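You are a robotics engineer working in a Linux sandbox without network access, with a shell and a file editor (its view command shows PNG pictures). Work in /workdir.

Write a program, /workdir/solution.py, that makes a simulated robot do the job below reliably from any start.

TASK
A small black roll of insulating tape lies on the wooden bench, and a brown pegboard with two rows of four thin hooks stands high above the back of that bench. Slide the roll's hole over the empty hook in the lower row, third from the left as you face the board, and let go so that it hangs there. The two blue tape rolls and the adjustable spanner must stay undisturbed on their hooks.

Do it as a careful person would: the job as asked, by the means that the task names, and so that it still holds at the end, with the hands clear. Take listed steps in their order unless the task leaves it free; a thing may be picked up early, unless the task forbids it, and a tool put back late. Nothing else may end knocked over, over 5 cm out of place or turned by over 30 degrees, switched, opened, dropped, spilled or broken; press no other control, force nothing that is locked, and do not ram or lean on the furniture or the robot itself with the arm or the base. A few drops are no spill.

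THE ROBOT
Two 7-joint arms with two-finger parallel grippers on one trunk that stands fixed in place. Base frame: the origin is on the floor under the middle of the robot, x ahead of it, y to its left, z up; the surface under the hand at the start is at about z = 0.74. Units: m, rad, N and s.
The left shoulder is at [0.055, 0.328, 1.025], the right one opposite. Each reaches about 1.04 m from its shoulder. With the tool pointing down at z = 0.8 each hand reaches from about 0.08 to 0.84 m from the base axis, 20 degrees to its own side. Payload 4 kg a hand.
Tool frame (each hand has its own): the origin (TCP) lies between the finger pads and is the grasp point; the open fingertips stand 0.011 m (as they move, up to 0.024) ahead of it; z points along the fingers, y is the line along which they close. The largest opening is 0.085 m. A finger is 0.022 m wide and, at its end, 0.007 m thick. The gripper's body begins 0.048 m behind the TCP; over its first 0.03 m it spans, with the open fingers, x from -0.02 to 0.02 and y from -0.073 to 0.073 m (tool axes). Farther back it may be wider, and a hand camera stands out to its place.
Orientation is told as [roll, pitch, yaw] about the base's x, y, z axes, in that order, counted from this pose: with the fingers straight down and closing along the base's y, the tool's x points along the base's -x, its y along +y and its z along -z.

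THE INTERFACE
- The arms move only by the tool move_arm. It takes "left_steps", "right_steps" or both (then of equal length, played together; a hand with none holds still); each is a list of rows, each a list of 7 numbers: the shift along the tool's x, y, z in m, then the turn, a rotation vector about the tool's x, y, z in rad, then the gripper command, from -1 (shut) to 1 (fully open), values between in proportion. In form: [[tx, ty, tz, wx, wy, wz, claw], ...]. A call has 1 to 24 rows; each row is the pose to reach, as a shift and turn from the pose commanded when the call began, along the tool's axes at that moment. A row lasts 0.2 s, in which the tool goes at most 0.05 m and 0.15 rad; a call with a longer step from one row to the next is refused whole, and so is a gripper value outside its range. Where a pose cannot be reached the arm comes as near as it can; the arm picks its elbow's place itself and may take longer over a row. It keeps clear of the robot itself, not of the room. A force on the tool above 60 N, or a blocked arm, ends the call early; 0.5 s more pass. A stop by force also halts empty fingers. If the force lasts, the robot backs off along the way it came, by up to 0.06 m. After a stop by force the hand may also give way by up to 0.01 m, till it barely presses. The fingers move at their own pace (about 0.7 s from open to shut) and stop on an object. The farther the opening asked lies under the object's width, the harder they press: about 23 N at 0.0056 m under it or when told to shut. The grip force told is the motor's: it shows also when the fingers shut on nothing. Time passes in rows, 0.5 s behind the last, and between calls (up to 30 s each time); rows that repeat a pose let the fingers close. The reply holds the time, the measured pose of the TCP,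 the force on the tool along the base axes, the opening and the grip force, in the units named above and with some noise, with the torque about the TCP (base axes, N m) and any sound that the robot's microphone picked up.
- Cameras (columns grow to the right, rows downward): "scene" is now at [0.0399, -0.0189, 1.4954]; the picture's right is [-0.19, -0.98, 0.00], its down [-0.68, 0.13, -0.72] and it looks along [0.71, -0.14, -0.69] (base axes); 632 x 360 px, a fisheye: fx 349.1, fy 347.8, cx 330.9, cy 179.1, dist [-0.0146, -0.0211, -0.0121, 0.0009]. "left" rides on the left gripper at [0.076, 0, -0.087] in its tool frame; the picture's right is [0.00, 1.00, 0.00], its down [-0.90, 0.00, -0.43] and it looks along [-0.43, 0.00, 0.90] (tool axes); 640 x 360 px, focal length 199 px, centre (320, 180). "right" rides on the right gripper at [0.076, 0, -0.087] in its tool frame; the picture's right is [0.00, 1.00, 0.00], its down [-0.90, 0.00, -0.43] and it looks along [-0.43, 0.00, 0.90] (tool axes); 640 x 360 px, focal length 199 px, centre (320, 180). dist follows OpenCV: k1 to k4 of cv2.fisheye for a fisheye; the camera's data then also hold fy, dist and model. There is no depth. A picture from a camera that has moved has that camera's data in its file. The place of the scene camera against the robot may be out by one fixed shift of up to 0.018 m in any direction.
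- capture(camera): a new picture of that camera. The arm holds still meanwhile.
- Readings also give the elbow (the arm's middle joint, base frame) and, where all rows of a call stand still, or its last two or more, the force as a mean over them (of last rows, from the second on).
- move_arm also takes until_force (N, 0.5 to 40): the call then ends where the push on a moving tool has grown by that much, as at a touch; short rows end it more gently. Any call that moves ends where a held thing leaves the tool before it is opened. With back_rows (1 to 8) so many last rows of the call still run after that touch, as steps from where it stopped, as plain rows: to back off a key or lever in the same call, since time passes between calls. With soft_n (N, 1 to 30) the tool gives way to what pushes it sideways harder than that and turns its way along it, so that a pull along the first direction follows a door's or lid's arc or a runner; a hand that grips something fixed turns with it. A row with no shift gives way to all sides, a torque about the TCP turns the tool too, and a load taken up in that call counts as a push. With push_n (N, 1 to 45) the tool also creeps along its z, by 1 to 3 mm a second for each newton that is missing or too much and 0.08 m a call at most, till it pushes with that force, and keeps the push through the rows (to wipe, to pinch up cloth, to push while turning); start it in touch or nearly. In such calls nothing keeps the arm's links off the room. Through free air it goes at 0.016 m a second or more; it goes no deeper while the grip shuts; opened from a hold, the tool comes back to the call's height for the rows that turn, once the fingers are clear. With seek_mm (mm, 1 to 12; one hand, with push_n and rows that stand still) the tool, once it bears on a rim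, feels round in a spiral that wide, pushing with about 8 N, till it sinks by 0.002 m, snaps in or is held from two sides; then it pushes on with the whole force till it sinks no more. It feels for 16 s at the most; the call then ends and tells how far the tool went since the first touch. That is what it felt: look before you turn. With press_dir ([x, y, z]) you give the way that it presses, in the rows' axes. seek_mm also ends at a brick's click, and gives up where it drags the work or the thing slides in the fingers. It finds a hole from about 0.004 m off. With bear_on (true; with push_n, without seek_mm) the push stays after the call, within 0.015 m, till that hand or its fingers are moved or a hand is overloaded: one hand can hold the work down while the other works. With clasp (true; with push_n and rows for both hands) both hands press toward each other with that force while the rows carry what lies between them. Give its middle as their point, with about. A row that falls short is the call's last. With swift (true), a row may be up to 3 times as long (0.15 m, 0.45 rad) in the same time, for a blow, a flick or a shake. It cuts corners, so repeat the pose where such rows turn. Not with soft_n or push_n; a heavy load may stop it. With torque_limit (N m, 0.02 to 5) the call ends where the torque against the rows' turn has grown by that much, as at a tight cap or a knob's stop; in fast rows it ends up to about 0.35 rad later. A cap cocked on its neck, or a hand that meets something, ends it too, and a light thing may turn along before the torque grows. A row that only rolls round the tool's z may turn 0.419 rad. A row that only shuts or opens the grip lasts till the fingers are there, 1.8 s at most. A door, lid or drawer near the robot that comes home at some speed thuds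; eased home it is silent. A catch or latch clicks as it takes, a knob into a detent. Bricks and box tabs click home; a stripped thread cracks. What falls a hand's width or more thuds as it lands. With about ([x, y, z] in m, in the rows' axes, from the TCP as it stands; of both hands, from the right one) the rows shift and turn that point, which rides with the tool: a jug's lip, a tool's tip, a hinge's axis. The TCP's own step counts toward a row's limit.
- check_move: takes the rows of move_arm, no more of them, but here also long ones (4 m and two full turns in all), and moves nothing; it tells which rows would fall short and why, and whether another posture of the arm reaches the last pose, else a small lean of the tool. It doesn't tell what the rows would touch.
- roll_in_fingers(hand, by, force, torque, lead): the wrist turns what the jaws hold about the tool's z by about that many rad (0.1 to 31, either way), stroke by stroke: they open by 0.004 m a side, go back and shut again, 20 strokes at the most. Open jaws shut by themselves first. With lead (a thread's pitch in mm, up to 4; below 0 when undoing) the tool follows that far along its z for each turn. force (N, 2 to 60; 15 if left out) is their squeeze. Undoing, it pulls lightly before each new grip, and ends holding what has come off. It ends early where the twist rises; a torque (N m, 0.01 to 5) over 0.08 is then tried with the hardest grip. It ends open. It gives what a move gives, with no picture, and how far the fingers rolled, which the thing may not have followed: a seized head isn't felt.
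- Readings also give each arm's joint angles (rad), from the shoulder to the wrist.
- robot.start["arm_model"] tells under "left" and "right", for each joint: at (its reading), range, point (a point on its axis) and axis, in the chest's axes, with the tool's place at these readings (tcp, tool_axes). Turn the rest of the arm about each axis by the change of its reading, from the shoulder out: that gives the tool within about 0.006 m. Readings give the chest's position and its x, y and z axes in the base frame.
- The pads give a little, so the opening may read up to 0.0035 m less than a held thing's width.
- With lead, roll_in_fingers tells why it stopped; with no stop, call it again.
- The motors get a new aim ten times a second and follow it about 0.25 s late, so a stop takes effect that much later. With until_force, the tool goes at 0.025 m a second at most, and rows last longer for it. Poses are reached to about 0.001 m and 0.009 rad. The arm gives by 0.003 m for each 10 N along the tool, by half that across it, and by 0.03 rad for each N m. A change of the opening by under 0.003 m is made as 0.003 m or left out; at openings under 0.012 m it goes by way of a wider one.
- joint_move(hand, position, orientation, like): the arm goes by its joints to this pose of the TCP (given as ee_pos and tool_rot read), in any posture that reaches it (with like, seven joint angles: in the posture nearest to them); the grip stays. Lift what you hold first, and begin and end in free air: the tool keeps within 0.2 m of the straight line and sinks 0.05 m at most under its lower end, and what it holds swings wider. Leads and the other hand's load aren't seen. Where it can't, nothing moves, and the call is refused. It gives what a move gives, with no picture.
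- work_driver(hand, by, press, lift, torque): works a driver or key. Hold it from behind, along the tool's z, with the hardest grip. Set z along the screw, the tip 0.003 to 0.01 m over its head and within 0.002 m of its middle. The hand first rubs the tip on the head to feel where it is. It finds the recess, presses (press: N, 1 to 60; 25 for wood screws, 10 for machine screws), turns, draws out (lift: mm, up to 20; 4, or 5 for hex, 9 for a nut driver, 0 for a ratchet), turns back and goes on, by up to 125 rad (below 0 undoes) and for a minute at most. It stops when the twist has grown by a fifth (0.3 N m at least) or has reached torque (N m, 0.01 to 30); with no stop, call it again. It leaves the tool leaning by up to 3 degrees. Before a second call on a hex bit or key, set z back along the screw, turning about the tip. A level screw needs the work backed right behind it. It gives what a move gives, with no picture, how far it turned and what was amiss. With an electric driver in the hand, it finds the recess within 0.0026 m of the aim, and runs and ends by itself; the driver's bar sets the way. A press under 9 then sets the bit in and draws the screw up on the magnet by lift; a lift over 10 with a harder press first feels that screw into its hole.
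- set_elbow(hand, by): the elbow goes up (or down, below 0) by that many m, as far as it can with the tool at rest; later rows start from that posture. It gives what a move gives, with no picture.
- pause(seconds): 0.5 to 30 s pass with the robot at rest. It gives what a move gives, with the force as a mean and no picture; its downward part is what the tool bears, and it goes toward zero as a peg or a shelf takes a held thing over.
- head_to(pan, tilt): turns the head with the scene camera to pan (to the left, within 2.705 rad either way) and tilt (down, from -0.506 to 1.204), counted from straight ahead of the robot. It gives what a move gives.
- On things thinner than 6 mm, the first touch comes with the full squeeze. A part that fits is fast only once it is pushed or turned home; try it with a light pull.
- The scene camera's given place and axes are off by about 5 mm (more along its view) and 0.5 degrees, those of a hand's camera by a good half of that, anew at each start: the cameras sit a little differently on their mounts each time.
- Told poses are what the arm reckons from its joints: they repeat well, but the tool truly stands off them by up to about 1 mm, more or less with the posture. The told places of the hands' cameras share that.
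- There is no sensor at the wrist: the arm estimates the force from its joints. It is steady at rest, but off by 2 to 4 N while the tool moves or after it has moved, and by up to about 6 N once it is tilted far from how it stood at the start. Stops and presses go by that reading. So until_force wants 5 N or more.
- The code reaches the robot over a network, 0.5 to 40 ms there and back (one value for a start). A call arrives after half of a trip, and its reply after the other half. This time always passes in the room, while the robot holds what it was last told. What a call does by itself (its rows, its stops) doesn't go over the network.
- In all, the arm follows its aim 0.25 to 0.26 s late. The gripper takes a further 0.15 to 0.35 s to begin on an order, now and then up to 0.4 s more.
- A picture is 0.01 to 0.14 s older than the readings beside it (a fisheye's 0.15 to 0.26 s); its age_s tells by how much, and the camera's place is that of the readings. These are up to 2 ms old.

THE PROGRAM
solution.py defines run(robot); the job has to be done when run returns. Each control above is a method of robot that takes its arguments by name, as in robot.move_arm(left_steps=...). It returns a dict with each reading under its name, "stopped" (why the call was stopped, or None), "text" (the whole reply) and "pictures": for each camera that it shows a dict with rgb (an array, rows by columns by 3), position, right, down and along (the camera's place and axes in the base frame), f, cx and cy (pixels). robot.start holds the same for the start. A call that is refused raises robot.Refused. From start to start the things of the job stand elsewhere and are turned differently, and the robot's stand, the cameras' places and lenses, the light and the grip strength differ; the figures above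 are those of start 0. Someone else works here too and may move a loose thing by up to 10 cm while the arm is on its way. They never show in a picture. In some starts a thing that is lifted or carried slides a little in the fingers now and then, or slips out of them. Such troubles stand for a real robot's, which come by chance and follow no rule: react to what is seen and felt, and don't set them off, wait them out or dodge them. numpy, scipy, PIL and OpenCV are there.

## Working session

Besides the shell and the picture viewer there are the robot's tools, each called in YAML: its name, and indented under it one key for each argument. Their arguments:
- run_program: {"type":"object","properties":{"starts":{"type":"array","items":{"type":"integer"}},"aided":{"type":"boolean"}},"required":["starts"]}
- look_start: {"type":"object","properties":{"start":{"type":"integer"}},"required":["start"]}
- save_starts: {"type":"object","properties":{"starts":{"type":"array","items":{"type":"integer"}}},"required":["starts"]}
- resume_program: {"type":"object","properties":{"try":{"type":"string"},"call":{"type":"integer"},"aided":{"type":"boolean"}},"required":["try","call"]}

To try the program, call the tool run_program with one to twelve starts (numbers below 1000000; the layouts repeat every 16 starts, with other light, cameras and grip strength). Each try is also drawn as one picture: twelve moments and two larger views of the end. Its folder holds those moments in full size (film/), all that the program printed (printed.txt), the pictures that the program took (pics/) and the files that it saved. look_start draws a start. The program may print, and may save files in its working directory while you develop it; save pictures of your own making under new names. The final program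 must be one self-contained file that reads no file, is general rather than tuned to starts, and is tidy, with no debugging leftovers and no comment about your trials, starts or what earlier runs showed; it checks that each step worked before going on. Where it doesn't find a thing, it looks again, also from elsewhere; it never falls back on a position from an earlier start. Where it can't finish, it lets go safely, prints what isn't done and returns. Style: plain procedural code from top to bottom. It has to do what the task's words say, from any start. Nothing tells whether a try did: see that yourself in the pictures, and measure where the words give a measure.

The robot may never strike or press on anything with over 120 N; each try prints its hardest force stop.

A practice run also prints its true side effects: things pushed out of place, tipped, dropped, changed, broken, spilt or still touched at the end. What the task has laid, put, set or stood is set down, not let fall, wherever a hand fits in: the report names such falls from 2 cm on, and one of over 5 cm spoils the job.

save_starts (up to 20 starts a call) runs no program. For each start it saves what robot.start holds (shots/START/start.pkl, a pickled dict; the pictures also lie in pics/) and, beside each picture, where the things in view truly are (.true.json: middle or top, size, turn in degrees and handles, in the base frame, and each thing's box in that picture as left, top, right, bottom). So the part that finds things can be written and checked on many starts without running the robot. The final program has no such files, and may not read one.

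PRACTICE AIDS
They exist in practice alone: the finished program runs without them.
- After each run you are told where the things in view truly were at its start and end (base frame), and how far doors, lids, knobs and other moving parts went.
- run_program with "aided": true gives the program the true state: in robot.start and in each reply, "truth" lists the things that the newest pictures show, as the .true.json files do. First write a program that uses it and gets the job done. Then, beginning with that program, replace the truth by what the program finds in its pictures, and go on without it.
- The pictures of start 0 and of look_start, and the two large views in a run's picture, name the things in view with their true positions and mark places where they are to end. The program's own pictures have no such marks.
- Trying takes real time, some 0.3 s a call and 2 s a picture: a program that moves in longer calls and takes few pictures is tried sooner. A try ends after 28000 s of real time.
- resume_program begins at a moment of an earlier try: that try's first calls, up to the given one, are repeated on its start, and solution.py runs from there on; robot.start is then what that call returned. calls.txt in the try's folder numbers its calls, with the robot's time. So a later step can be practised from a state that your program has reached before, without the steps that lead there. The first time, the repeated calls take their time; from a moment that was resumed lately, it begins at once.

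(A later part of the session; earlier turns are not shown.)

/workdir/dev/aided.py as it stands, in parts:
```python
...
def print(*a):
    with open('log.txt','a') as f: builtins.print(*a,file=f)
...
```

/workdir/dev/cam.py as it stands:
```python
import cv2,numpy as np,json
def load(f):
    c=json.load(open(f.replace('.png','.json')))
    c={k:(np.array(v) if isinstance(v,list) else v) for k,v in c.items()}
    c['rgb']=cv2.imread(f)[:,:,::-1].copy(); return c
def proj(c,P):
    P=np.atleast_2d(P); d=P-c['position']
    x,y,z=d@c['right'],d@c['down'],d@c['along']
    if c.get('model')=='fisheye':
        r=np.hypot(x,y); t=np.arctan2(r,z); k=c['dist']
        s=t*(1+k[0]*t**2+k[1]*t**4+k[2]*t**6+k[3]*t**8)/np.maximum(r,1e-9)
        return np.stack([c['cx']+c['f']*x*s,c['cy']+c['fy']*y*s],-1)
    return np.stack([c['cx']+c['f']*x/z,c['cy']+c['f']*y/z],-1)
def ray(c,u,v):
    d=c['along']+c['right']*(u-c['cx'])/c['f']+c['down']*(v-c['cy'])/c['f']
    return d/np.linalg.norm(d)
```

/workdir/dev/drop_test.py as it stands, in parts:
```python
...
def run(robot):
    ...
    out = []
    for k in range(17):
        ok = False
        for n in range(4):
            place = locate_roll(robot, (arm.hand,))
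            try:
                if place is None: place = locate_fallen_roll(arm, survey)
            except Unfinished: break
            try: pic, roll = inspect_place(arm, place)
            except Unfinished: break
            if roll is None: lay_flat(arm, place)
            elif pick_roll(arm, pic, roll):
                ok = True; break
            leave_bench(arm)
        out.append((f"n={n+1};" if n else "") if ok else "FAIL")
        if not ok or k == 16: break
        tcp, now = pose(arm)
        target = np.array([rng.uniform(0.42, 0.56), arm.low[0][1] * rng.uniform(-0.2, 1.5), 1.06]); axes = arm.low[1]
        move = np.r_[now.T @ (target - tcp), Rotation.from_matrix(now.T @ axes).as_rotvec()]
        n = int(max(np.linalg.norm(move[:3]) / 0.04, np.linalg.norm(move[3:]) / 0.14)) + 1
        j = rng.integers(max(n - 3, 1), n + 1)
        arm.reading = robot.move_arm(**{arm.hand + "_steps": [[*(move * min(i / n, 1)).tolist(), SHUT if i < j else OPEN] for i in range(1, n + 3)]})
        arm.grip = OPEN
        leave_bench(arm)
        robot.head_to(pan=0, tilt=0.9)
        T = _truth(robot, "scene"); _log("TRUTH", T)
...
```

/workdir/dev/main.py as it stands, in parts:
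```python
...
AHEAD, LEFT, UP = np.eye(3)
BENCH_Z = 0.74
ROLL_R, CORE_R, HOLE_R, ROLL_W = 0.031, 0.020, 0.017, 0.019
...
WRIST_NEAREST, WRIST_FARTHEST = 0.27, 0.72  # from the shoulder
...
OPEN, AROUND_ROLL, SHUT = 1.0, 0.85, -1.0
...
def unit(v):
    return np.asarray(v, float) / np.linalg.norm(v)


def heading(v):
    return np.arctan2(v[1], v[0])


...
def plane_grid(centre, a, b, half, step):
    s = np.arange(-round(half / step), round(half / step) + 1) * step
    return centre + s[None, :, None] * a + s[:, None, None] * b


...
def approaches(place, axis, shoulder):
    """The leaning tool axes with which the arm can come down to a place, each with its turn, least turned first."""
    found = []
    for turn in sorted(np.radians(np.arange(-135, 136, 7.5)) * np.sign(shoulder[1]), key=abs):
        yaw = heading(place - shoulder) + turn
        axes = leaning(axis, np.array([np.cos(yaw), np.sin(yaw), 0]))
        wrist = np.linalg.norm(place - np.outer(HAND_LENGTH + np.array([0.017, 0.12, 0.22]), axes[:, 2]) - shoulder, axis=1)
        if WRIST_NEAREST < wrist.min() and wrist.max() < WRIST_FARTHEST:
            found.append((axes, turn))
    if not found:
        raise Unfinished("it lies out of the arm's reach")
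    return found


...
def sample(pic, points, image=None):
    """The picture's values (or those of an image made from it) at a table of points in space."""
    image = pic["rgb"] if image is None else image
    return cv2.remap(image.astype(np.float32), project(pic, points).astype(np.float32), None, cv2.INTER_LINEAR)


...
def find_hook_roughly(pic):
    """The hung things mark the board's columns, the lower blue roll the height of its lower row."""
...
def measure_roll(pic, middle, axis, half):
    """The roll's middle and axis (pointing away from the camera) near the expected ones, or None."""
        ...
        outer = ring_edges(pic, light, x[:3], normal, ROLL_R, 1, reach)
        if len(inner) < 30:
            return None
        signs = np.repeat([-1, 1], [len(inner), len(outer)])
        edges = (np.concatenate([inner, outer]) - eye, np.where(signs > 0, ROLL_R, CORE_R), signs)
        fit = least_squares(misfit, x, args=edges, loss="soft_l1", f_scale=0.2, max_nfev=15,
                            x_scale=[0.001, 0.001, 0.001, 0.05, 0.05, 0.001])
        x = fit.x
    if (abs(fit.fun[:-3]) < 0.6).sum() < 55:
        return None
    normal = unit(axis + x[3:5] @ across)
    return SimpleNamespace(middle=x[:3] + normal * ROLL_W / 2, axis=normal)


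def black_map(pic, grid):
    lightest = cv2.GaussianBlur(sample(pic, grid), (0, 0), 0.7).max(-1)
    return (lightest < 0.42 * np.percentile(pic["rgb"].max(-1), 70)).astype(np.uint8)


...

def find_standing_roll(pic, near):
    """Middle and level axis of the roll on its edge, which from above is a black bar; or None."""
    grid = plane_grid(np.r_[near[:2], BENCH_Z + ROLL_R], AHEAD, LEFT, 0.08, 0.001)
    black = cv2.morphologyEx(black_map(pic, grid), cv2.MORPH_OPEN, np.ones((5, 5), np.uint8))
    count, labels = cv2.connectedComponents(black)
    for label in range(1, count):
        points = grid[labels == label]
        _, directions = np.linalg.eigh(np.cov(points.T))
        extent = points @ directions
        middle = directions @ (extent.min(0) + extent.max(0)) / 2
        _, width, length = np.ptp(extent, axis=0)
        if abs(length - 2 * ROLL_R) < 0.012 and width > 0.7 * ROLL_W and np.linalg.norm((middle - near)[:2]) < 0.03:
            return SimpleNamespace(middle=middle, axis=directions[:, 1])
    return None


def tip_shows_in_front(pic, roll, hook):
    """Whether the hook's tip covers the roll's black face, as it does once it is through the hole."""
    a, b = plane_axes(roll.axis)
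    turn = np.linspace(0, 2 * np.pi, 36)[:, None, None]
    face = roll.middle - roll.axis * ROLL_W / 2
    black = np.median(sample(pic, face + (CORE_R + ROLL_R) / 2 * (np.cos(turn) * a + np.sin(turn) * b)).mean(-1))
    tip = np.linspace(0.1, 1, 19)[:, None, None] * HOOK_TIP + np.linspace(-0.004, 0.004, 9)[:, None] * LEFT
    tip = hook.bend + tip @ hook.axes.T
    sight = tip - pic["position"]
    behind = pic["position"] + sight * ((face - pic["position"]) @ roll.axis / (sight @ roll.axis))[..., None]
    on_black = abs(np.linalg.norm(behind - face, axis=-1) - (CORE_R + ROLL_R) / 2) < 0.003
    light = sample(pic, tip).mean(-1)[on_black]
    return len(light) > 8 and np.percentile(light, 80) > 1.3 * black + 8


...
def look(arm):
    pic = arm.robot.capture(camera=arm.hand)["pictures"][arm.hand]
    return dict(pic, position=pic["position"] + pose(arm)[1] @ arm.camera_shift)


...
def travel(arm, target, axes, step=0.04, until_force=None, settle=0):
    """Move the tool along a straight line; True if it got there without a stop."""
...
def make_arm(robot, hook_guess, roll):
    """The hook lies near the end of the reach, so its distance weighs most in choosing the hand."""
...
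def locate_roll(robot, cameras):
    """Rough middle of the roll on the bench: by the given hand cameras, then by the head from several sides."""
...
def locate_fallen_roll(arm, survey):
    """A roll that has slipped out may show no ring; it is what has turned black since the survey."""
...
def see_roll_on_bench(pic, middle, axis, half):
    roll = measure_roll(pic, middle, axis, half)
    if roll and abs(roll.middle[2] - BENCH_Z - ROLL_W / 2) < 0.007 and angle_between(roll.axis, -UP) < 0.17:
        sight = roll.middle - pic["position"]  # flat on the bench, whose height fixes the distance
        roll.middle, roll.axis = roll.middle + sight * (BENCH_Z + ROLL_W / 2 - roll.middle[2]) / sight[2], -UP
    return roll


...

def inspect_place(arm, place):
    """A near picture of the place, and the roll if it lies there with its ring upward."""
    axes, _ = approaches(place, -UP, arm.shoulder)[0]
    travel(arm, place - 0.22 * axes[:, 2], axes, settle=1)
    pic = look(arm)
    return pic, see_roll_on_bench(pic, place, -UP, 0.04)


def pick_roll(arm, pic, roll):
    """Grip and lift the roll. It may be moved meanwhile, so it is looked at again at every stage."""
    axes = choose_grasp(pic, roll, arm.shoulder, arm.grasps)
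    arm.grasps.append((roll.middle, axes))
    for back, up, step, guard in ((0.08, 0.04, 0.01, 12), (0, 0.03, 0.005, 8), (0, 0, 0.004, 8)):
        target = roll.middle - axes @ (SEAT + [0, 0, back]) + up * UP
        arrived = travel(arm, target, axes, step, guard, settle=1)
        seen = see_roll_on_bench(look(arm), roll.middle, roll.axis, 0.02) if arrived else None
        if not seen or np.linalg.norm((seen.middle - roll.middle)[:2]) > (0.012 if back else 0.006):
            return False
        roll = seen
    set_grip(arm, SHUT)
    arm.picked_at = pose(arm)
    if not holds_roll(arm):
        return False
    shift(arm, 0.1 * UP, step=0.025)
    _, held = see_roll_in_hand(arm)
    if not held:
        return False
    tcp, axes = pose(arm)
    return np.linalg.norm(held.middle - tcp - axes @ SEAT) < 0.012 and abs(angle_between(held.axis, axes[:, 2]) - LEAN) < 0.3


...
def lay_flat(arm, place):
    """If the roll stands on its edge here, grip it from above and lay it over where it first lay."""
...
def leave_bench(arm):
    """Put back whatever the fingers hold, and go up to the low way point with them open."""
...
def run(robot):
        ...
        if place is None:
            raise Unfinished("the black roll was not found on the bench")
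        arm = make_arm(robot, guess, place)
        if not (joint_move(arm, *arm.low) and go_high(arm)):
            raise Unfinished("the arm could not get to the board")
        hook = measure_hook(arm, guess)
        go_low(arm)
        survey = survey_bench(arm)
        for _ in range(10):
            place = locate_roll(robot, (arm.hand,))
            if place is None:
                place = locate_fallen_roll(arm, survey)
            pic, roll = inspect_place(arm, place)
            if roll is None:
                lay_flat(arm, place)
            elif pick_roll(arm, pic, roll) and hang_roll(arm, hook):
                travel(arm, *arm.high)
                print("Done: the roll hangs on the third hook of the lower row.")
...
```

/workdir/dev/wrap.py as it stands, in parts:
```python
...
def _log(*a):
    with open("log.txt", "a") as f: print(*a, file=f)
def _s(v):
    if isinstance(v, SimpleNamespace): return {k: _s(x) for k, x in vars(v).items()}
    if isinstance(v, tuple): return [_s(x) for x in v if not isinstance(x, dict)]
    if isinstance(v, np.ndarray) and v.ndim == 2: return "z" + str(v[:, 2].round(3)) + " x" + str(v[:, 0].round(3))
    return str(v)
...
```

```bash
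cd /workdir && cat > dev/t_stand.py <<'EOF'
import sys; sys.path.insert(0,'dev')
from main import *
from cam import load
cases=[('runs/015_start241/pics/197_right.png',[0.51,-0.126,0.759]),('runs/015_start245/pics/223_right.png',[0.472,-0.152,0.759]),('runs/015_start247/pics/274_right.png',[0.484,0.02,0.759])]
rows=[]
for f,near in cases:
    pic=load(f); near=np.array(near)
    grid = plane_grid(np.r_[near[:2], BENCH_Z + ROLL_R], AHEAD, LEFT, 0.08, 0.001)
    im=sample(pic,grid).astype(np.uint8)
    b=black_map(pic,grid)
    o=cv2.morphologyEx(b, cv2.MORPH_OPEN, np.ones((5, 5), np.uint8))
    tile=np.hstack([cv2.resize(x,(360,360),interpolation=cv2.INTER_NEAREST) for x in (im,np.dstack([o*255]*3))])
    rows.append(np.hstack([pic['rgb'],tile]))
    count, labels = cv2.connectedComponents(o)
    for label in range(1, count):
        points = grid[labels == label]
        _, directions = np.linalg.eigh(np.cov(points.T))
        extent = points @ directions
        print(f[9:17], np.ptp(extent,axis=0).round(3), points.mean(0).round(3))
cv2.imwrite('dev/out.png',np.vstack(rows)[:,:,::-1])
EOF
python3 dev/t_stand.py
```

```text
start241 [0.    0.006 0.012] [ 0.433 -0.188  0.771]
start241 [0.    0.02  0.022] [ 0.493 -0.149  0.771]
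start241 [0.    0.021 0.038] [ 0.515 -0.124  0.771]
start241 [0.    0.004 0.01 ] [ 0.432 -0.063  0.771]
start245 [0.    0.004 0.047] [ 0.414 -0.23   0.771]
start245 [0.    0.017 0.021] [ 0.457 -0.173  0.771]
start245 [0.    0.022 0.037] [ 0.481 -0.149  0.771]
start245 [0.    0.009 0.013] [ 0.396 -0.087  0.771]
start247 [0.    0.019 0.031] [0.487 0.01  0.771]
start247 [0.    0.028 0.08 ] [0.501 0.036 0.771]
```

View /workdir/dev/out.png

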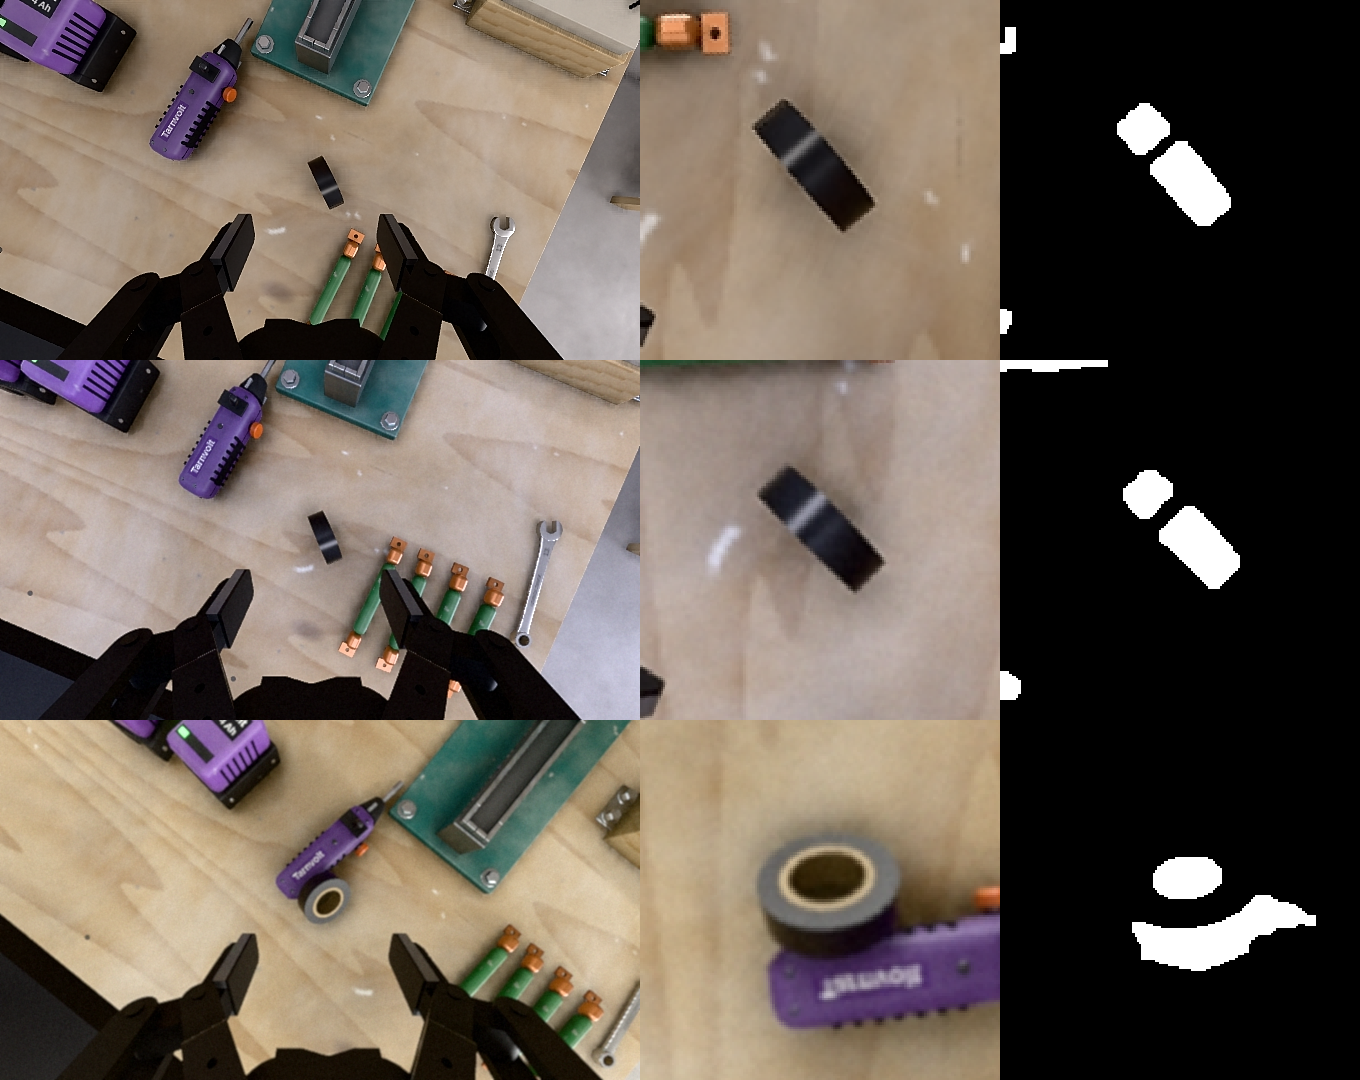

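```bash
cd /workdir && cp dev/main.py dev/main_v3.py && python3 - <<'EOF'
s=open('dev/main.py').read()
a=s.index('def find_standing_roll'); b=s.index('def tip_shows_in_front')
new='''def find_standing_roll(pic, near):
    """Middle and level axis of the roll on its edge, which from above is a black bar; or None."""
    n, step = 40, 0.001
    grid = plane_grid(np.r_[near[:2], BENCH_Z + ROLL_R], AHEAD, LEFT, 0.03 + n * step, step)
    black, offset = black_map(pic, grid).astype(np.float32), plane_grid(np.zeros(3), AHEAD, LEFT, n * step, step)
    fits = []
    for yaw in np.radians(np.arange(0, 180, 2)):
        axis = np.array([np.cos(yaw), np.sin(yaw), 0])
        beyond = np.maximum(abs(offset @ axis) - 0.55 * ROLL_W, abs(offset @ np.cross(UP, axis)) - ROLL_R)
        bar, around = beyond < 0, (beyond > 0) & (beyond < 0.006)
        score = cv2.filter2D(black, -1, bar / bar.sum() - around / around.sum())[n:-n, n:-n]
        best = np.unravel_index(score.argmax(), score.shape)
        fits.append((score[best], grid[n:-n, n:-n][best], axis))
    score, middle, axis = max(fits, key=lambda fit: fit[0])
    return SimpleNamespace(middle=middle, axis=axis) if score > 0.6 else None


'''
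s=s[:a]+new+s[b:]
open('dev/main.py','w').write(s)
EOF
cat > dev/t_stand2.py <<'EOF'
import sys,glob,re,os; sys.path.insert(0,'dev')
import main
from main import *
from cam import load
import ast
# every logged standing case: use the pictures taken with the camera 0.25 m over the place
for run in sorted(glob.glob('runs/01[345]_*')):
    truths=[]
    for l in open(run+'/log.txt'):
        if l.startswith('TRUTH'):
            truths+= [t for t in ast.literal_eval(l[6:]) if t.get('tilt',0)%180>35 and t.get('tilt',0)%180<145]
    if not truths: continue
    for f in sorted(glob.glob(run+'/pics/*_right.png')+glob.glob(run+'/pics/*_left.png')):
        pic=load(f)
        for t in truths:
            c=np.array(t['centre'])
            if np.linalg.norm(pic['position'][:2]-c[:2])<0.02 and abs(pic['position'][2]-1.009)<0.01:
                r=find_standing_roll(pic,np.r_[pic['position'][:2],0.759])
                print(f[5:],c,t['yaw'],t['tilt'],None if r is None else (((r.middle-c)*1000).round(1),np.degrees(heading(r.axis)).round()))
EOF
python3 dev/t_stand2.py
cat > dev/t_lean.py <<'EOF'
import sys; sys.path.insert(0,'dev')
from main import *
from cam import load
import time
for f in ['runs/015_start247/pics/272_right.png','runs/015_start247/pics/274_right.png']:
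    pic=load(f)
    for yaw in np.radians(np.arange(0,360,45)):
        ax=unit([np.cos(yaw)*0.8,np.sin(yaw)*0.8,-1]); t=time.time()
        r=measure_roll(pic,np.array([0.484,0.02,0.765]),ax,0.04)
        print(f[-14:],np.degrees(yaw),r and (r.middle.round(3),r.axis.round(2)),round(time.time()-t,2))
EOF
python3 dev/t_lean.py
```

```text
014_start240/pics/104_right.png [ 0.503 -0.151  0.771] 11.0 90 (array([0.8, 1.1, 0. ]), np.float64(102.0))
015_start241/pics/051_right.png [ 0.487 -0.103  0.771] -63.0 90 (array([-5.1,  2.1,  0. ]), np.float64(26.0))
015_start241/pics/128_right.png [ 0.512 -0.134  0.771] -131.0 90 (array([-5. ,  0.9,  0. ]), np.float64(140.0))
015_start241/pics/151_right.png [ 0.512 -0.134  0.771] -131.0 90 (array([-4.6,  1.2,  0. ]), np.float64(140.0))
015_start241/pics/174_right.png [ 0.512 -0.134  0.771] -131.0 90 (array([-4. ,  1.9,  0. ]), np.float64(140.0))
015_start241/pics/197_right.png [ 0.512 -0.134  0.771] -131.0 90 (array([-4. ,  1.3,  0. ]), np.float64(140.0))
015_start245/pics/155_right.png [ 0.474 -0.16   0.771] 45.0 90 (array([-1.1,  2.8,  0. ]), np.float64(136.0))
015_start245/pics/178_right.png [ 0.474 -0.16   0.771] 45.0 90 (array([-1.1,  2.8,  0. ]), np.float64(136.0))
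015_start245/pics/201_right.png [ 0.474 -0.16   0.771] 45.0 90 (array([-1.4,  2. ,  0. ]), np.float64(136.0))
015_start245/pics/223_right.png [ 0.474 -0.16   0.771] 45.0 90 (array([-1.8,  2. ,  0. ]), np.float64(134.0))
015_start247/pics/153_right.png [ 0.49  -0.134  0.771] -118.0 90 (array([ 0.6, -2.3,  0. ]), np.float64(152.0))
015_start247/pics/207_right.png [0.488 0.018 0.769] 47.0 47 (array([ 9. , 20.3,  2. ]), np.float64(74.0))
015_start247/pics/230_right.png [0.488 0.018 0.769] 47.0 47 (array([20.7, 16.2,  2. ]), np.float64(68.0))
015_start247/pics/252_right.png [0.488 0.018 0.769] 47.0 47 (array([21.1, 16.1,  2. ]), np.float64(64.0))
015_start247/pics/274_right.png [0.488 0.018 0.769] 47.0 47 (array([21.8, 15.9,  2. ]), np.float64(66.0))
/272_right.png 0.0 None 0.14
/272_right.png 45.0 None 0.14
/272_right.png 90.0 (array([0.486, 0.015, 0.779]), array([ 0.1 ,  0.69, -0.71])) 0.18
/272_right.png 135.0 None 0.14
/272_right.png 180.0 None 0.15
/272_right.png 225.0 None 0.14
/272_right.png 270.0 (array([0.487, 0.005, 0.78 ]), array([ 0.16, -0.55, -0.82])) 0.17
/272_right.png 315.0 None 0.14
/274_right.png 0.0 None 0.15
/274_right.png 45.0 None 0.13
/274_right.png 90.0 (array([0.488, 0.016, 0.774]), array([ 0.1 ,  0.7 , -0.71])) 0.16
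/274_right.png 135.0 None 0.13
/274_right.png 180.0 None 0.13
/274_right.png 225.0 None 0.13
/274_right.png 270.0 None 0.13
/274_right.png 315.0 None 0.13
```

View /workdir/runs/015_start247/pics/272_right.png

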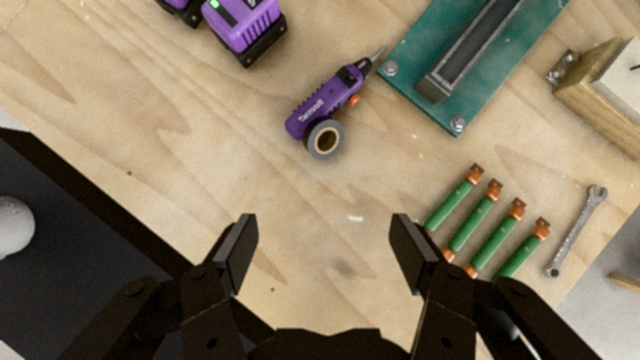

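```bash
cd /workdir && sed -i 's/return SimpleNamespace(middle=middle, axis=axis) if score > 0.6 else None/return SimpleNamespace(middle=middle, axis=axis, score=score) if score > 0.3 else None/' dev/main.py && sed -i 's/np.degrees(heading(r.axis)).round()))/np.degrees(heading(r.axis)).round(),round(float(r.score),2)))/' dev/t_stand2.py && python3 dev/t_stand2.py; 
python3 - <<'EOF'
s=open('/workdir/dev/main.py').read()
s=s.replace('''    if (abs(fit.fun[:-3]) < 0.6).sum() < 55:
        return None
    normal = unit(axis + x[3:5] @ across)
    return SimpleNamespace(middle=x[:3] + normal * ROLL_W / 2, axis=normal)
''','''    support, normal = (abs(fit.fun[:-3]) < 0.6).sum(), unit(axis + x[3:5] @ across)
    return SimpleNamespace(middle=x[:3] + normal * ROLL_W / 2, axis=normal, support=support) if support >= 55 else None
''')
open('/workdir/dev/main.py','w').write(s)
EOF
sed -i 's/r.axis.round(2))/r.axis.round(2),r.support)/' dev/t_lean.py; python3 dev/t_lean.py | grep -v None; grep -n "" runs/015_start247/calls.txt | sed -n '183,192p' | cut -c1-150;  grep -n "" runs/015_start241/calls.txt | sed -n '104,112p' | cut -c1-150; ls runs/015_start247/pics/*.png | head -8
```

```text
014_start240/pics/104_right.png [ 0.503 -0.151  0.771] 11.0 90 (array([0.8, 1.1, 0. ]), np.float64(102.0), 0.9)
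015_start241/pics/051_right.png [ 0.487 -0.103  0.771] -63.0 90 (array([-5.1,  2.1,  0. ]), np.float64(26.0), 0.94)
015_start241/pics/128_right.png [ 0.512 -0.134  0.771] -131.0 90 (array([-5. ,  0.9,  0. ]), np.float64(140.0), 0.87)
015_start241/pics/151_right.png [ 0.512 -0.134  0.771] -131.0 90 (array([-4.6,  1.2,  0. ]), np.float64(140.0), 0.88)
015_start241/pics/174_right.png [ 0.512 -0.134  0.771] -131.0 90 (array([-4. ,  1.9,  0. ]), np.float64(140.0), 0.86)
015_start241/pics/197_right.png [ 0.512 -0.134  0.771] -131.0 90 (array([-4. ,  1.3,  0. ]), np.float64(140.0), 0.86)
015_start245/pics/155_right.png [ 0.474 -0.16   0.771] 45.0 90 (array([-1.1,  2.8,  0. ]), np.float64(136.0), 0.83)
015_start245/pics/178_right.png [ 0.474 -0.16   0.771] 45.0 90 (array([-1.1,  2.8,  0. ]), np.float64(136.0), 0.82)
015_start245/pics/201_right.png [ 0.474 -0.16   0.771] 45.0 90 (array([-1.4,  2. ,  0. ]), np.float64(136.0), 0.81)
015_start245/pics/223_right.png [ 0.474 -0.16   0.771] 45.0 90 (array([-1.8,  2. ,  0. ]), np.float64(134.0), 0.81)
015_start247/pics/153_right.png [ 0.49  -0.134  0.771] -118.0 90 (array([ 0.6, -2.3,  0. ]), np.float64(152.0), 0.85)
015_start247/pics/207_right.png [0.488 0.018 0.769] 47.0 47 (array([ 9. , 20.3,  2. ]), np.float64(74.0), 0.63)
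015_start247/pics/230_right.png [0.488 0.018 0.769] 47.0 47 (array([20.7, 16.2,  2. ]), np.float64(68.0), 0.62)
015_start247/pics/252_right.png [0.488 0.018 0.769] 47.0 47 (array([21.1, 16.1,  2. ]), np.float64(64.0), 0.63)
015_start247/pics/274_right.png [0.488 0.018 0.769] 47.0 47 (array([21.8, 15.9,  2. ]), np.float64(66.0), 0.63)
/272_right.png 90.0 (array([0.486, 0.015, 0.779]), array([ 0.1 ,  0.69, -0.71]), np.int64(80)) 0.17
/272_right.png 270.0 (array([0.487, 0.005, 0.78 ]), array([ 0.16, -0.55, -0.82]), np.int64(76)) 0.17
/274_right.png 90.0 (array([0.488, 0.016, 0.774]), array([ 0.1 ,  0.7 , -0.71]), np.int64(82)) 0.16
183:183 250.1 s move_arm
184:184 250.1 s capture
185:185 251.2 s pause
186:186 251.9 s move_arm
187:187 253.9 s move_arm
188:188 253.9 s capture
189:189 255.8 s head_to
190:190 255.8 s capture
191:191 257.9 s head_to
192:192 257.9 s capture
104:104 145.2 s capture
105:105 146.6 s move_arm
106:106 146.7 s capture
107:107 147.9 s head_to
108:108 147.9 s capture
109:109 150.6 s move_arm
110:110 150.6 s capture
111:111 154.9 s move_arm
112:112 155.0 s capture
runs/015_start247/pics/000_left.png
runs/015_start247/pics/000_right.png
runs/015_start247/pics/000_scene.png
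runs/015_start247/pics/002_scene.png
runs/015_start247/pics/003_right.png
runs/015_start247/pics/007_right.png
runs/015_start247/pics/009_scene.png
runs/015_start247/pics/010_right.png
```

```bash
cd /workdir && python3 - <<'EOF'
s=open('dev/main.py').read()
s=s.replace("return SimpleNamespace(middle=middle, axis=axis, score=score) if score > 0.3 else None","return SimpleNamespace(middle=middle, axis=axis) if score > 0.72 else None")
old=s[s.index('def inspect_place'):s.index('def pick_roll')]
new='''def inspect_place(arm, place, attempt):
    """A near picture of the place, from a new side at each attempt, and the roll if its ring shows there."""
    axes, _ = approaches(place, -UP, arm.shoulder)[:2 * attempt + 1][-1]
    travel(arm, place - 0.22 * axes[:, 2], axes, settle=1)
    pic = look(arm)
    roll = see_roll_on_bench(pic, place, -UP, 0.04)
    if roll is None:  # it may be propped on something
        slants = [unit([np.cos(yaw), np.sin(yaw), -1.2]) for yaw in np.radians(np.arange(0, 360, 45))]
        fits = filter(None, [measure_roll(pic, place + 0.01 * UP, axis, 0.04) for axis in slants])
        roll = max(fits, key=lambda fit: fit.support, default=None)
    return pic, roll


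'''
s=s.replace(old,new)
s=s.replace("if WRIST_NEAREST < wrist.min() and wrist.max() < WRIST_FARTHEST:","if WRIST_NEAREST < wrist.min() and wrist.max() < WRIST_FARTHEST and axes[2, 2] < -0.6:")
s=s.replace("for _ in range(10):\n            place = locate_roll","for attempt in range(10):\n            place = locate_roll")
s=s.replace("pic, roll = inspect_place(arm, place)\n            if roll is None:\n                lay_flat","pic, roll = inspect_place(arm, place, attempt)\n            if roll is None:\n                lay_flat")
open('dev/main.py','w').write(s)
d=open('dev/drop_test.py').read()
d=d.replace("inspect_place(arm, place)","inspect_place(arm, place, n)")
d=d.replace("""            if roll is None: lay_flat(arm, place)
            elif pick_roll(arm, pic, roll):
                ok = True; break
""","""            try:
                if roll is None: lay_flat(arm, place)
                elif pick_roll(arm, pic, roll):
                    ok = True; break
            except Unfinished as e: _log("UNFINISHED", e); break
""")
open('dev/drop_test.py','w').write(d)
EOF
cat > dev/resume_test.py <<'EOF'

# ======== resumed recovery experiment (development only) ========
def run(robot):
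    import sys; sys.path.insert(0, "/workdir/dev")
    from cam import load
    d = "/workdir/runs/RUN/pics/"
    guess = find_hook_roughly(load(d + "002_scene.png"))
    arm = make_arm(robot, guess, np.array([0.5, -0.2, 0.75]))
    arm.reading = robot.pause(seconds=0.5); arm.grip = AROUND_ROLL
    survey = [load(d + "007_right.png"), load(d + "009_scene.png")]
    for n in range(4):
        place = locate_roll(robot, (arm.hand,))
        if place is None: place = locate_fallen_roll(arm, survey)
        pic, roll = inspect_place(arm, place, n)
        _log("INSPECT", _s(roll))
        if roll is None: lay_flat(arm, place)
        elif pick_roll(arm, pic, roll):
            print("picked at attempt", n); break
        leave_bench(arm)
EOF
(cat dev/main.py dev/wrap.py; sed 's/RUN/015_start247/' dev/resume_test.py) > solution.py; grep -n "attempt" dev/main.py
```

```text
527:def inspect_place(arm, place, attempt):
528:    """A near picture of the place, from a new side at each attempt, and the roll if its ring shows there."""
529:    axes, _ = approaches(place, -UP, arm.shoulder)[:2 * attempt + 1][-1]
687:        for attempt in range(10):
691:            pic, roll = inspect_place(arm, place, attempt)
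699:        raise Unfinished("every attempt to pick and hang it failed")
```

resume_program:
  try: "015_start247"
  call: 187

```text
start 247: the program ran to its end; ended at 384 s after 99 calls; force stops 0; side effects: table tape is still touched; table tape was dropped, not set down; picture: runs/016_start247/film.png
truly, at the start (base frame, m): insulating tape middle [0.555, -0.088, 0.749], turned -104.0 degrees; bottom third pegboard hook top [0.964, -0.014, 1.426], turned -90.0 degrees; masking tape middle [0.974, -0.014, 1.542], turned 80.0 degrees; masking tape middle [0.974, 0.214, 1.389], turned 79.0 degrees; adjustable spanner middle [0.984, -0.27, 1.328], turned -175.0 degrees; battery pack middle [0.54, 0.33, 0.773], turned -84.0 degrees; ground jumper middle [0.533, -0.341, 0.748], turned -92.0 degrees; ground jumper middle [0.533, -0.294, 0.748], turned -89.0 degrees; battery pack middle [0.55, 0.215, 0.773], turned -97.0 degrees; ground jumper middle [0.533, -0.247, 0.748], turned -88.0 degrees; ground jumper middle [0.533, -0.2, 0.748], turned -93.0 degrees
truly, at the end (base frame, m): insulating tape middle [0.486, 0.018, 0.869], turned 46.0 degrees; bottom third pegboard hook top [0.964, -0.014, 1.426], turned -90.0 degrees; masking tape middle [0.974, -0.014, 1.542], turned 80.0 degrees; masking tape middle [0.974, 0.214, 1.389], turned 79.0 degrees; adjustable spanner middle [0.984, -0.27, 1.328], turned -175.0 degrees; cordless screwdriver direction switch middle [0.574, 0.043, 0.787], turned to -0.0 degrees (shut 0.0, open 50.0); cordless screwdriver middle [0.561, 0.049, 0.759], turned -8.0 degrees; cordless screwdriver trigger middle [0.564, 0.021, 0.759], slid to -0.0 (shut 0.0, open 0.004); battery pack middle [0.55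, 0.215, 0.773], turned -97.0 degrees; ground jumper middle [0.533, -0.201, 0.748], turned -93.0 degrees; ground jumper middle [0.533, -0.247, 0.748], turned -88.0 degrees; lug crimper ram middle [0.8, -0.06, 0.97], slid to -0.0 (shut 0.0, open 0.057); ground jumper middle [0.533, -0.294, 0.748], turned -89.0 degrees; battery pack middle [0.54, 0.33, 0.773], turned -84.0 degrees; ground jumper middle [0.533, -0.341, 0.748], turned -92.0 degrees; lug crimper lever middle [0.796, -0.129, 1.076], turned to -0.0 degrees (shut 0.0, open 70.0)
truly, parts that move: lug crimper lever turns from 0 (shut) to 70 (open) degrees: -0 at the start, -0 to -0 on the way, -0 at the end; lug crimper ram slides from 0 (shut) to 57 (open) mm: -0 at the start, -0 to -0 on the way, -0 at the end; cordless screwdriver trigger slides from 0 (shut) to 4 (open) mm: -0 at the start, -0 to -0 on the way, -0 at the end; cordless screwdriver direction switch turns from 0 (shut) to 50 (open) degrees: -0 at the start, -0 to -0 on the way, -0 at the end; depth test block left screw slides from 0 (shut) to 18 (open) mm: 0 at the start, 0 to 0 on the way, 0 at the end
picked at attempt 3
```

```bash
cd /workdir && sed -E 's/ F=\[[^]]*\]//; s/ q=\[[^]]*\]//' runs/016_start247/log.txt | tr -s ' ' | grep -v "^travel True\|^set_grip" | cut -c1-250
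```

```text
find_hook_roughly [ 0.926 -0.0058 1.4273] 
locate_roll None cpu=5.37
find_new_black [0.484 0.02 0.759] cpu=1.10
see_roll_on_bench None 
INSPECT {'middle': '[0.4858 0.0152 0.7827]', 'axis': '[ 0.1033 0.6938 -0.7127]', 'support': '75'}
choose_grasp z[ 0.07 0.328 -0.942] x[-0.094 -0.938 -0.334] 
see_roll_on_bench {'middle': '[0.4867 0.0097 0.7854]', 'axis': '[ 0.3796 0.5608 -0.7358]', 'support': '62'} 
see_roll_on_bench {'middle': '[0.4858 0.0162 0.7752]', 'axis': '[ 0.2021 0.6764 -0.7083]', 'support': '112'} 
pick_roll False cpu=0.36
leave_bench None 
locate_roll None cpu=5.65
find_new_black [0.484 0.018 0.759] cpu=1.09
see_roll_on_bench None 
INSPECT {'middle': '[0.4851 0.0045 0.785 ]', 'axis': '[ 0.1811 -0.5766 -0.7967]', 'support': '71'}
choose_grasp z[ 0.279 -0.181 -0.943] x[ 0.169 0.976 -0.138] 
see_roll_on_bench None 
pick_roll False 
leave_bench None 
locate_roll None cpu=5.30
find_new_black [0.484 0.02 0.759] cpu=1.00
see_roll_on_bench None 
INSPECT {'middle': '[0.4858 0.0165 0.778 ]', 'axis': '[ 0.092 0.6969 -0.7113]', 'support': '79'}
choose_grasp z[ 0.056 0.332 -0.942] x[-0.097 -0.937 -0.336] 
see_roll_on_bench {'middle': '[0.4869 0.0082 0.7867]', 'axis': '[ 0.3953 0.5442 -0.74 ]', 'support': '66'} 
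see_roll_on_bench {'middle': '[0.4863 0.016 0.7757]', 'axis': '[ 0.2095 0.6932 -0.6896]', 'support': '112'} 
pick_roll False cpu=0.36
leave_bench None 
locate_roll None cpu=5.82
find_new_black [0.484 0.02 0.759] cpu=1.12
see_roll_on_bench None 
INSPECT {'middle': '[0.4852 0.0162 0.7775]', 'axis': '[ 0.1004 0.692 -0.7149]', 'support': '73'}
choose_grasp z[ 0.067 0.326 -0.943] x[-0.093 -0.939 -0.331] 
see_roll_on_bench {'middle': '[0.4867 0.0109 0.7834]', 'axis': '[ 0.3614 0.5595 -0.7459]', 'support': '64'} 
see_roll_on_bench {'middle': '[0.486 0.0156 0.7756]', 'axis': '[ 0.2233 0.6771 -0.7012]', 'support': '106'} 
see_roll_on_bench {'middle': '[0.4853 0.017 0.774 ]', 'axis': '[ 0.1212 0.7143 -0.6892]', 'support': '124'} 
see_roll_in_hand [{'middle': '[0.4839 0.0177 0.8741]', 'axis': '[ 0.1169 0.7303 -0.673 ]', 'support': '121'}] seat=[-1.8 2.2 19. ] axis=[-0.476 -0.014 0.879] 
pick_roll True cpu=0.64
```

```bash
cd /workdir && sed -i 's/> (0.012 if back else 0.006):/> (0.012 if up else 0.006):/' dev/main.py && (cat dev/main.py dev/wrap.py; sed 's/RUN/015_start241/' dev/resume_test.py) > solution.py; grep -n "" runs/015_start241/calls.txt | sed -n '92,104p' | cut -c1-150; grep -n "" runs/015_start245/calls.txt | sed -n '112,136p' | cut -c1-150 | tr '\n' ';'
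```

```text
92:92 134.1 s head_to
93:93 134.1 s capture
94:94 134.2 s capture
95:95 135.9 s head_to
96:96 135.9 s capture
97:97 138.0 s head_to
98:98 138.0 s capture
99:99 140.6 s head_to
100:100 140.6 s capture
101:101 142.8 s head_to
102:102 142.8 s capture
103:103 145.2 s head_to
104:104 145.2 s capture
112:112 158.7 s move_arm;113:113 159.7 s pause;114:114 160.8 s move_arm;115:115 162.2 s move_arm;116:116 163.2 s head_to;117:117 163.2 s capture;118:118 163.2 s capture;119:119 165.0 s head_to;120:120 165.0 s capture;121:121 167.2 s head_to;122:122 167.2 s capture;123:123 169.8 s head_to;124:124 169.8 s capture;125:125 171.8 s head_to;126:126 171.8 s capture;127:127 174.0 s head_to;128:128 174.0 s capture;129:129 175.6 s move_arm;130:130 175.6 s capture;131:131 176.8 s head_to;132:132 176.8 s capture;133:133 179.3 s move_arm;134:134 179.3 s capture;135:135 183.6 s move_arm;136:136 183.6 s capture;
```

resume_program:
  try: "015_start241"
  call: 104

```text
start 241: the program ran to its end; ended at 213 s after 44 calls; force stops 0; side effects: table tape is still touched; table tape was dropped, not set down; picture: runs/017_start241/film.png
truly, at the start (base frame, m): insulating tape middle [0.461, -0.09, 0.749], turned -142.0 degrees; bottom third pegboard hook top [0.964, -0.014, 1.426], turned -90.0 degrees; masking tape middle [0.974, -0.014, 1.542], turned 80.0 degrees; masking tape middle [0.974, 0.214, 1.389], turned 79.0 degrees; adjustable spanner middle [0.984, -0.27, 1.328], turned -175.0 degrees; ground jumper middle [0.384, -0.341, 0.748], turned -92.0 degrees; ground jumper middle [0.384, -0.294, 0.748], turned -89.0 degrees; ground jumper middle [0.384, -0.247, 0.748], turned -88.0 degrees; battery pack middle [0.54, 0.33, 0.773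], turned -84.0 degrees; ground jumper middle [0.384, -0.2, 0.748], turned -93.0 degrees; spanner middle [0.484, -0.39, 0.744], turned 8.0 degrees; battery pack middle [0.55, 0.215, 0.773], turned -97.0 degrees
truly, at the end (base frame, m): insulating tape middle [0.507, -0.13, 0.849], turned -59.0 degrees; bottom third pegboard hook top [0.964, -0.014, 1.426], turned -90.0 degrees; masking tape middle [0.974, -0.014, 1.542], turned 80.0 degrees; masking tape middle [0.974, 0.214, 1.389], turned 79.0 degrees; adjustable spanner middle [0.984, -0.27, 1.328], turned -175.0 degrees; ground jumper middle [0.384, -0.2, 0.748], turned -93.0 degrees; ground jumper middle [0.384, -0.247, 0.748], turned -88.0 degrees; cordless screwdriver trigger middle [0.564, 0.021, 0.759], slid to -0.0 (shut 0.0, open 0.004); cordless screwdriver direction switch middle [0.574, 0.042, 0.787], turned to -0.0 degrees (shut 0.0, open 50.0); cordless screwdriver middle [0.561, 0.048, 0.759], turned -8.0 degrees; ground jumper middle [0.384, -0.294, 0.748], turned -89.0 degrees; ground jumper middle [0.384, -0.341, 0.748], turned -92.0 degrees; spanner middle [0.484, -0.39, 0.744], turned 8.0 degrees; lug crimper ram middle [0.8, -0.06, 0.97], slid to -0.0 (shut 0.0, open 0.057); lug crimper lever middle [0.796, -0.129, 1.076], turned to -0.0 degrees (shut 0.0, open 70.0); battery pack middle [0.55, 0.215, 0.773], turned -97.0 degrees
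truly, parts that move: lug crimper lever turns from 0 (shut) to 70 (open) degrees: -0 at the start, -0 to -0 on the way, -0 at the end; lug crimper ram slides from 0 (shut) to 57 (open) mm: -0 at the start, -0 to -0 on the way, -0 at the end; cordless screwdriver trigger slides from 0 (shut) to 4 (open) mm: -0 at the start, -0 to -0 on the way, -0 at the end; depth test block left screw slides from 0 (shut) to 18 (open) mm: 0 at the start, 0 to 0 on the way, 0 at the end; cordless screwdriver direction switch turns from 0 (shut) to 50 (open) degrees: -0 at the start, -0 to -0 on the way, -0 at the end
picked at attempt 1
```

```bash
cd /workdir && sed -i 's/rng.uniform(-0.2, 1.5)/rng.uniform(0.2, 1.4)/' dev/drop_test.py && cat dev/main.py dev/wrap.py dev/drop_test.py > solution.py
```

```text
(no output)
```

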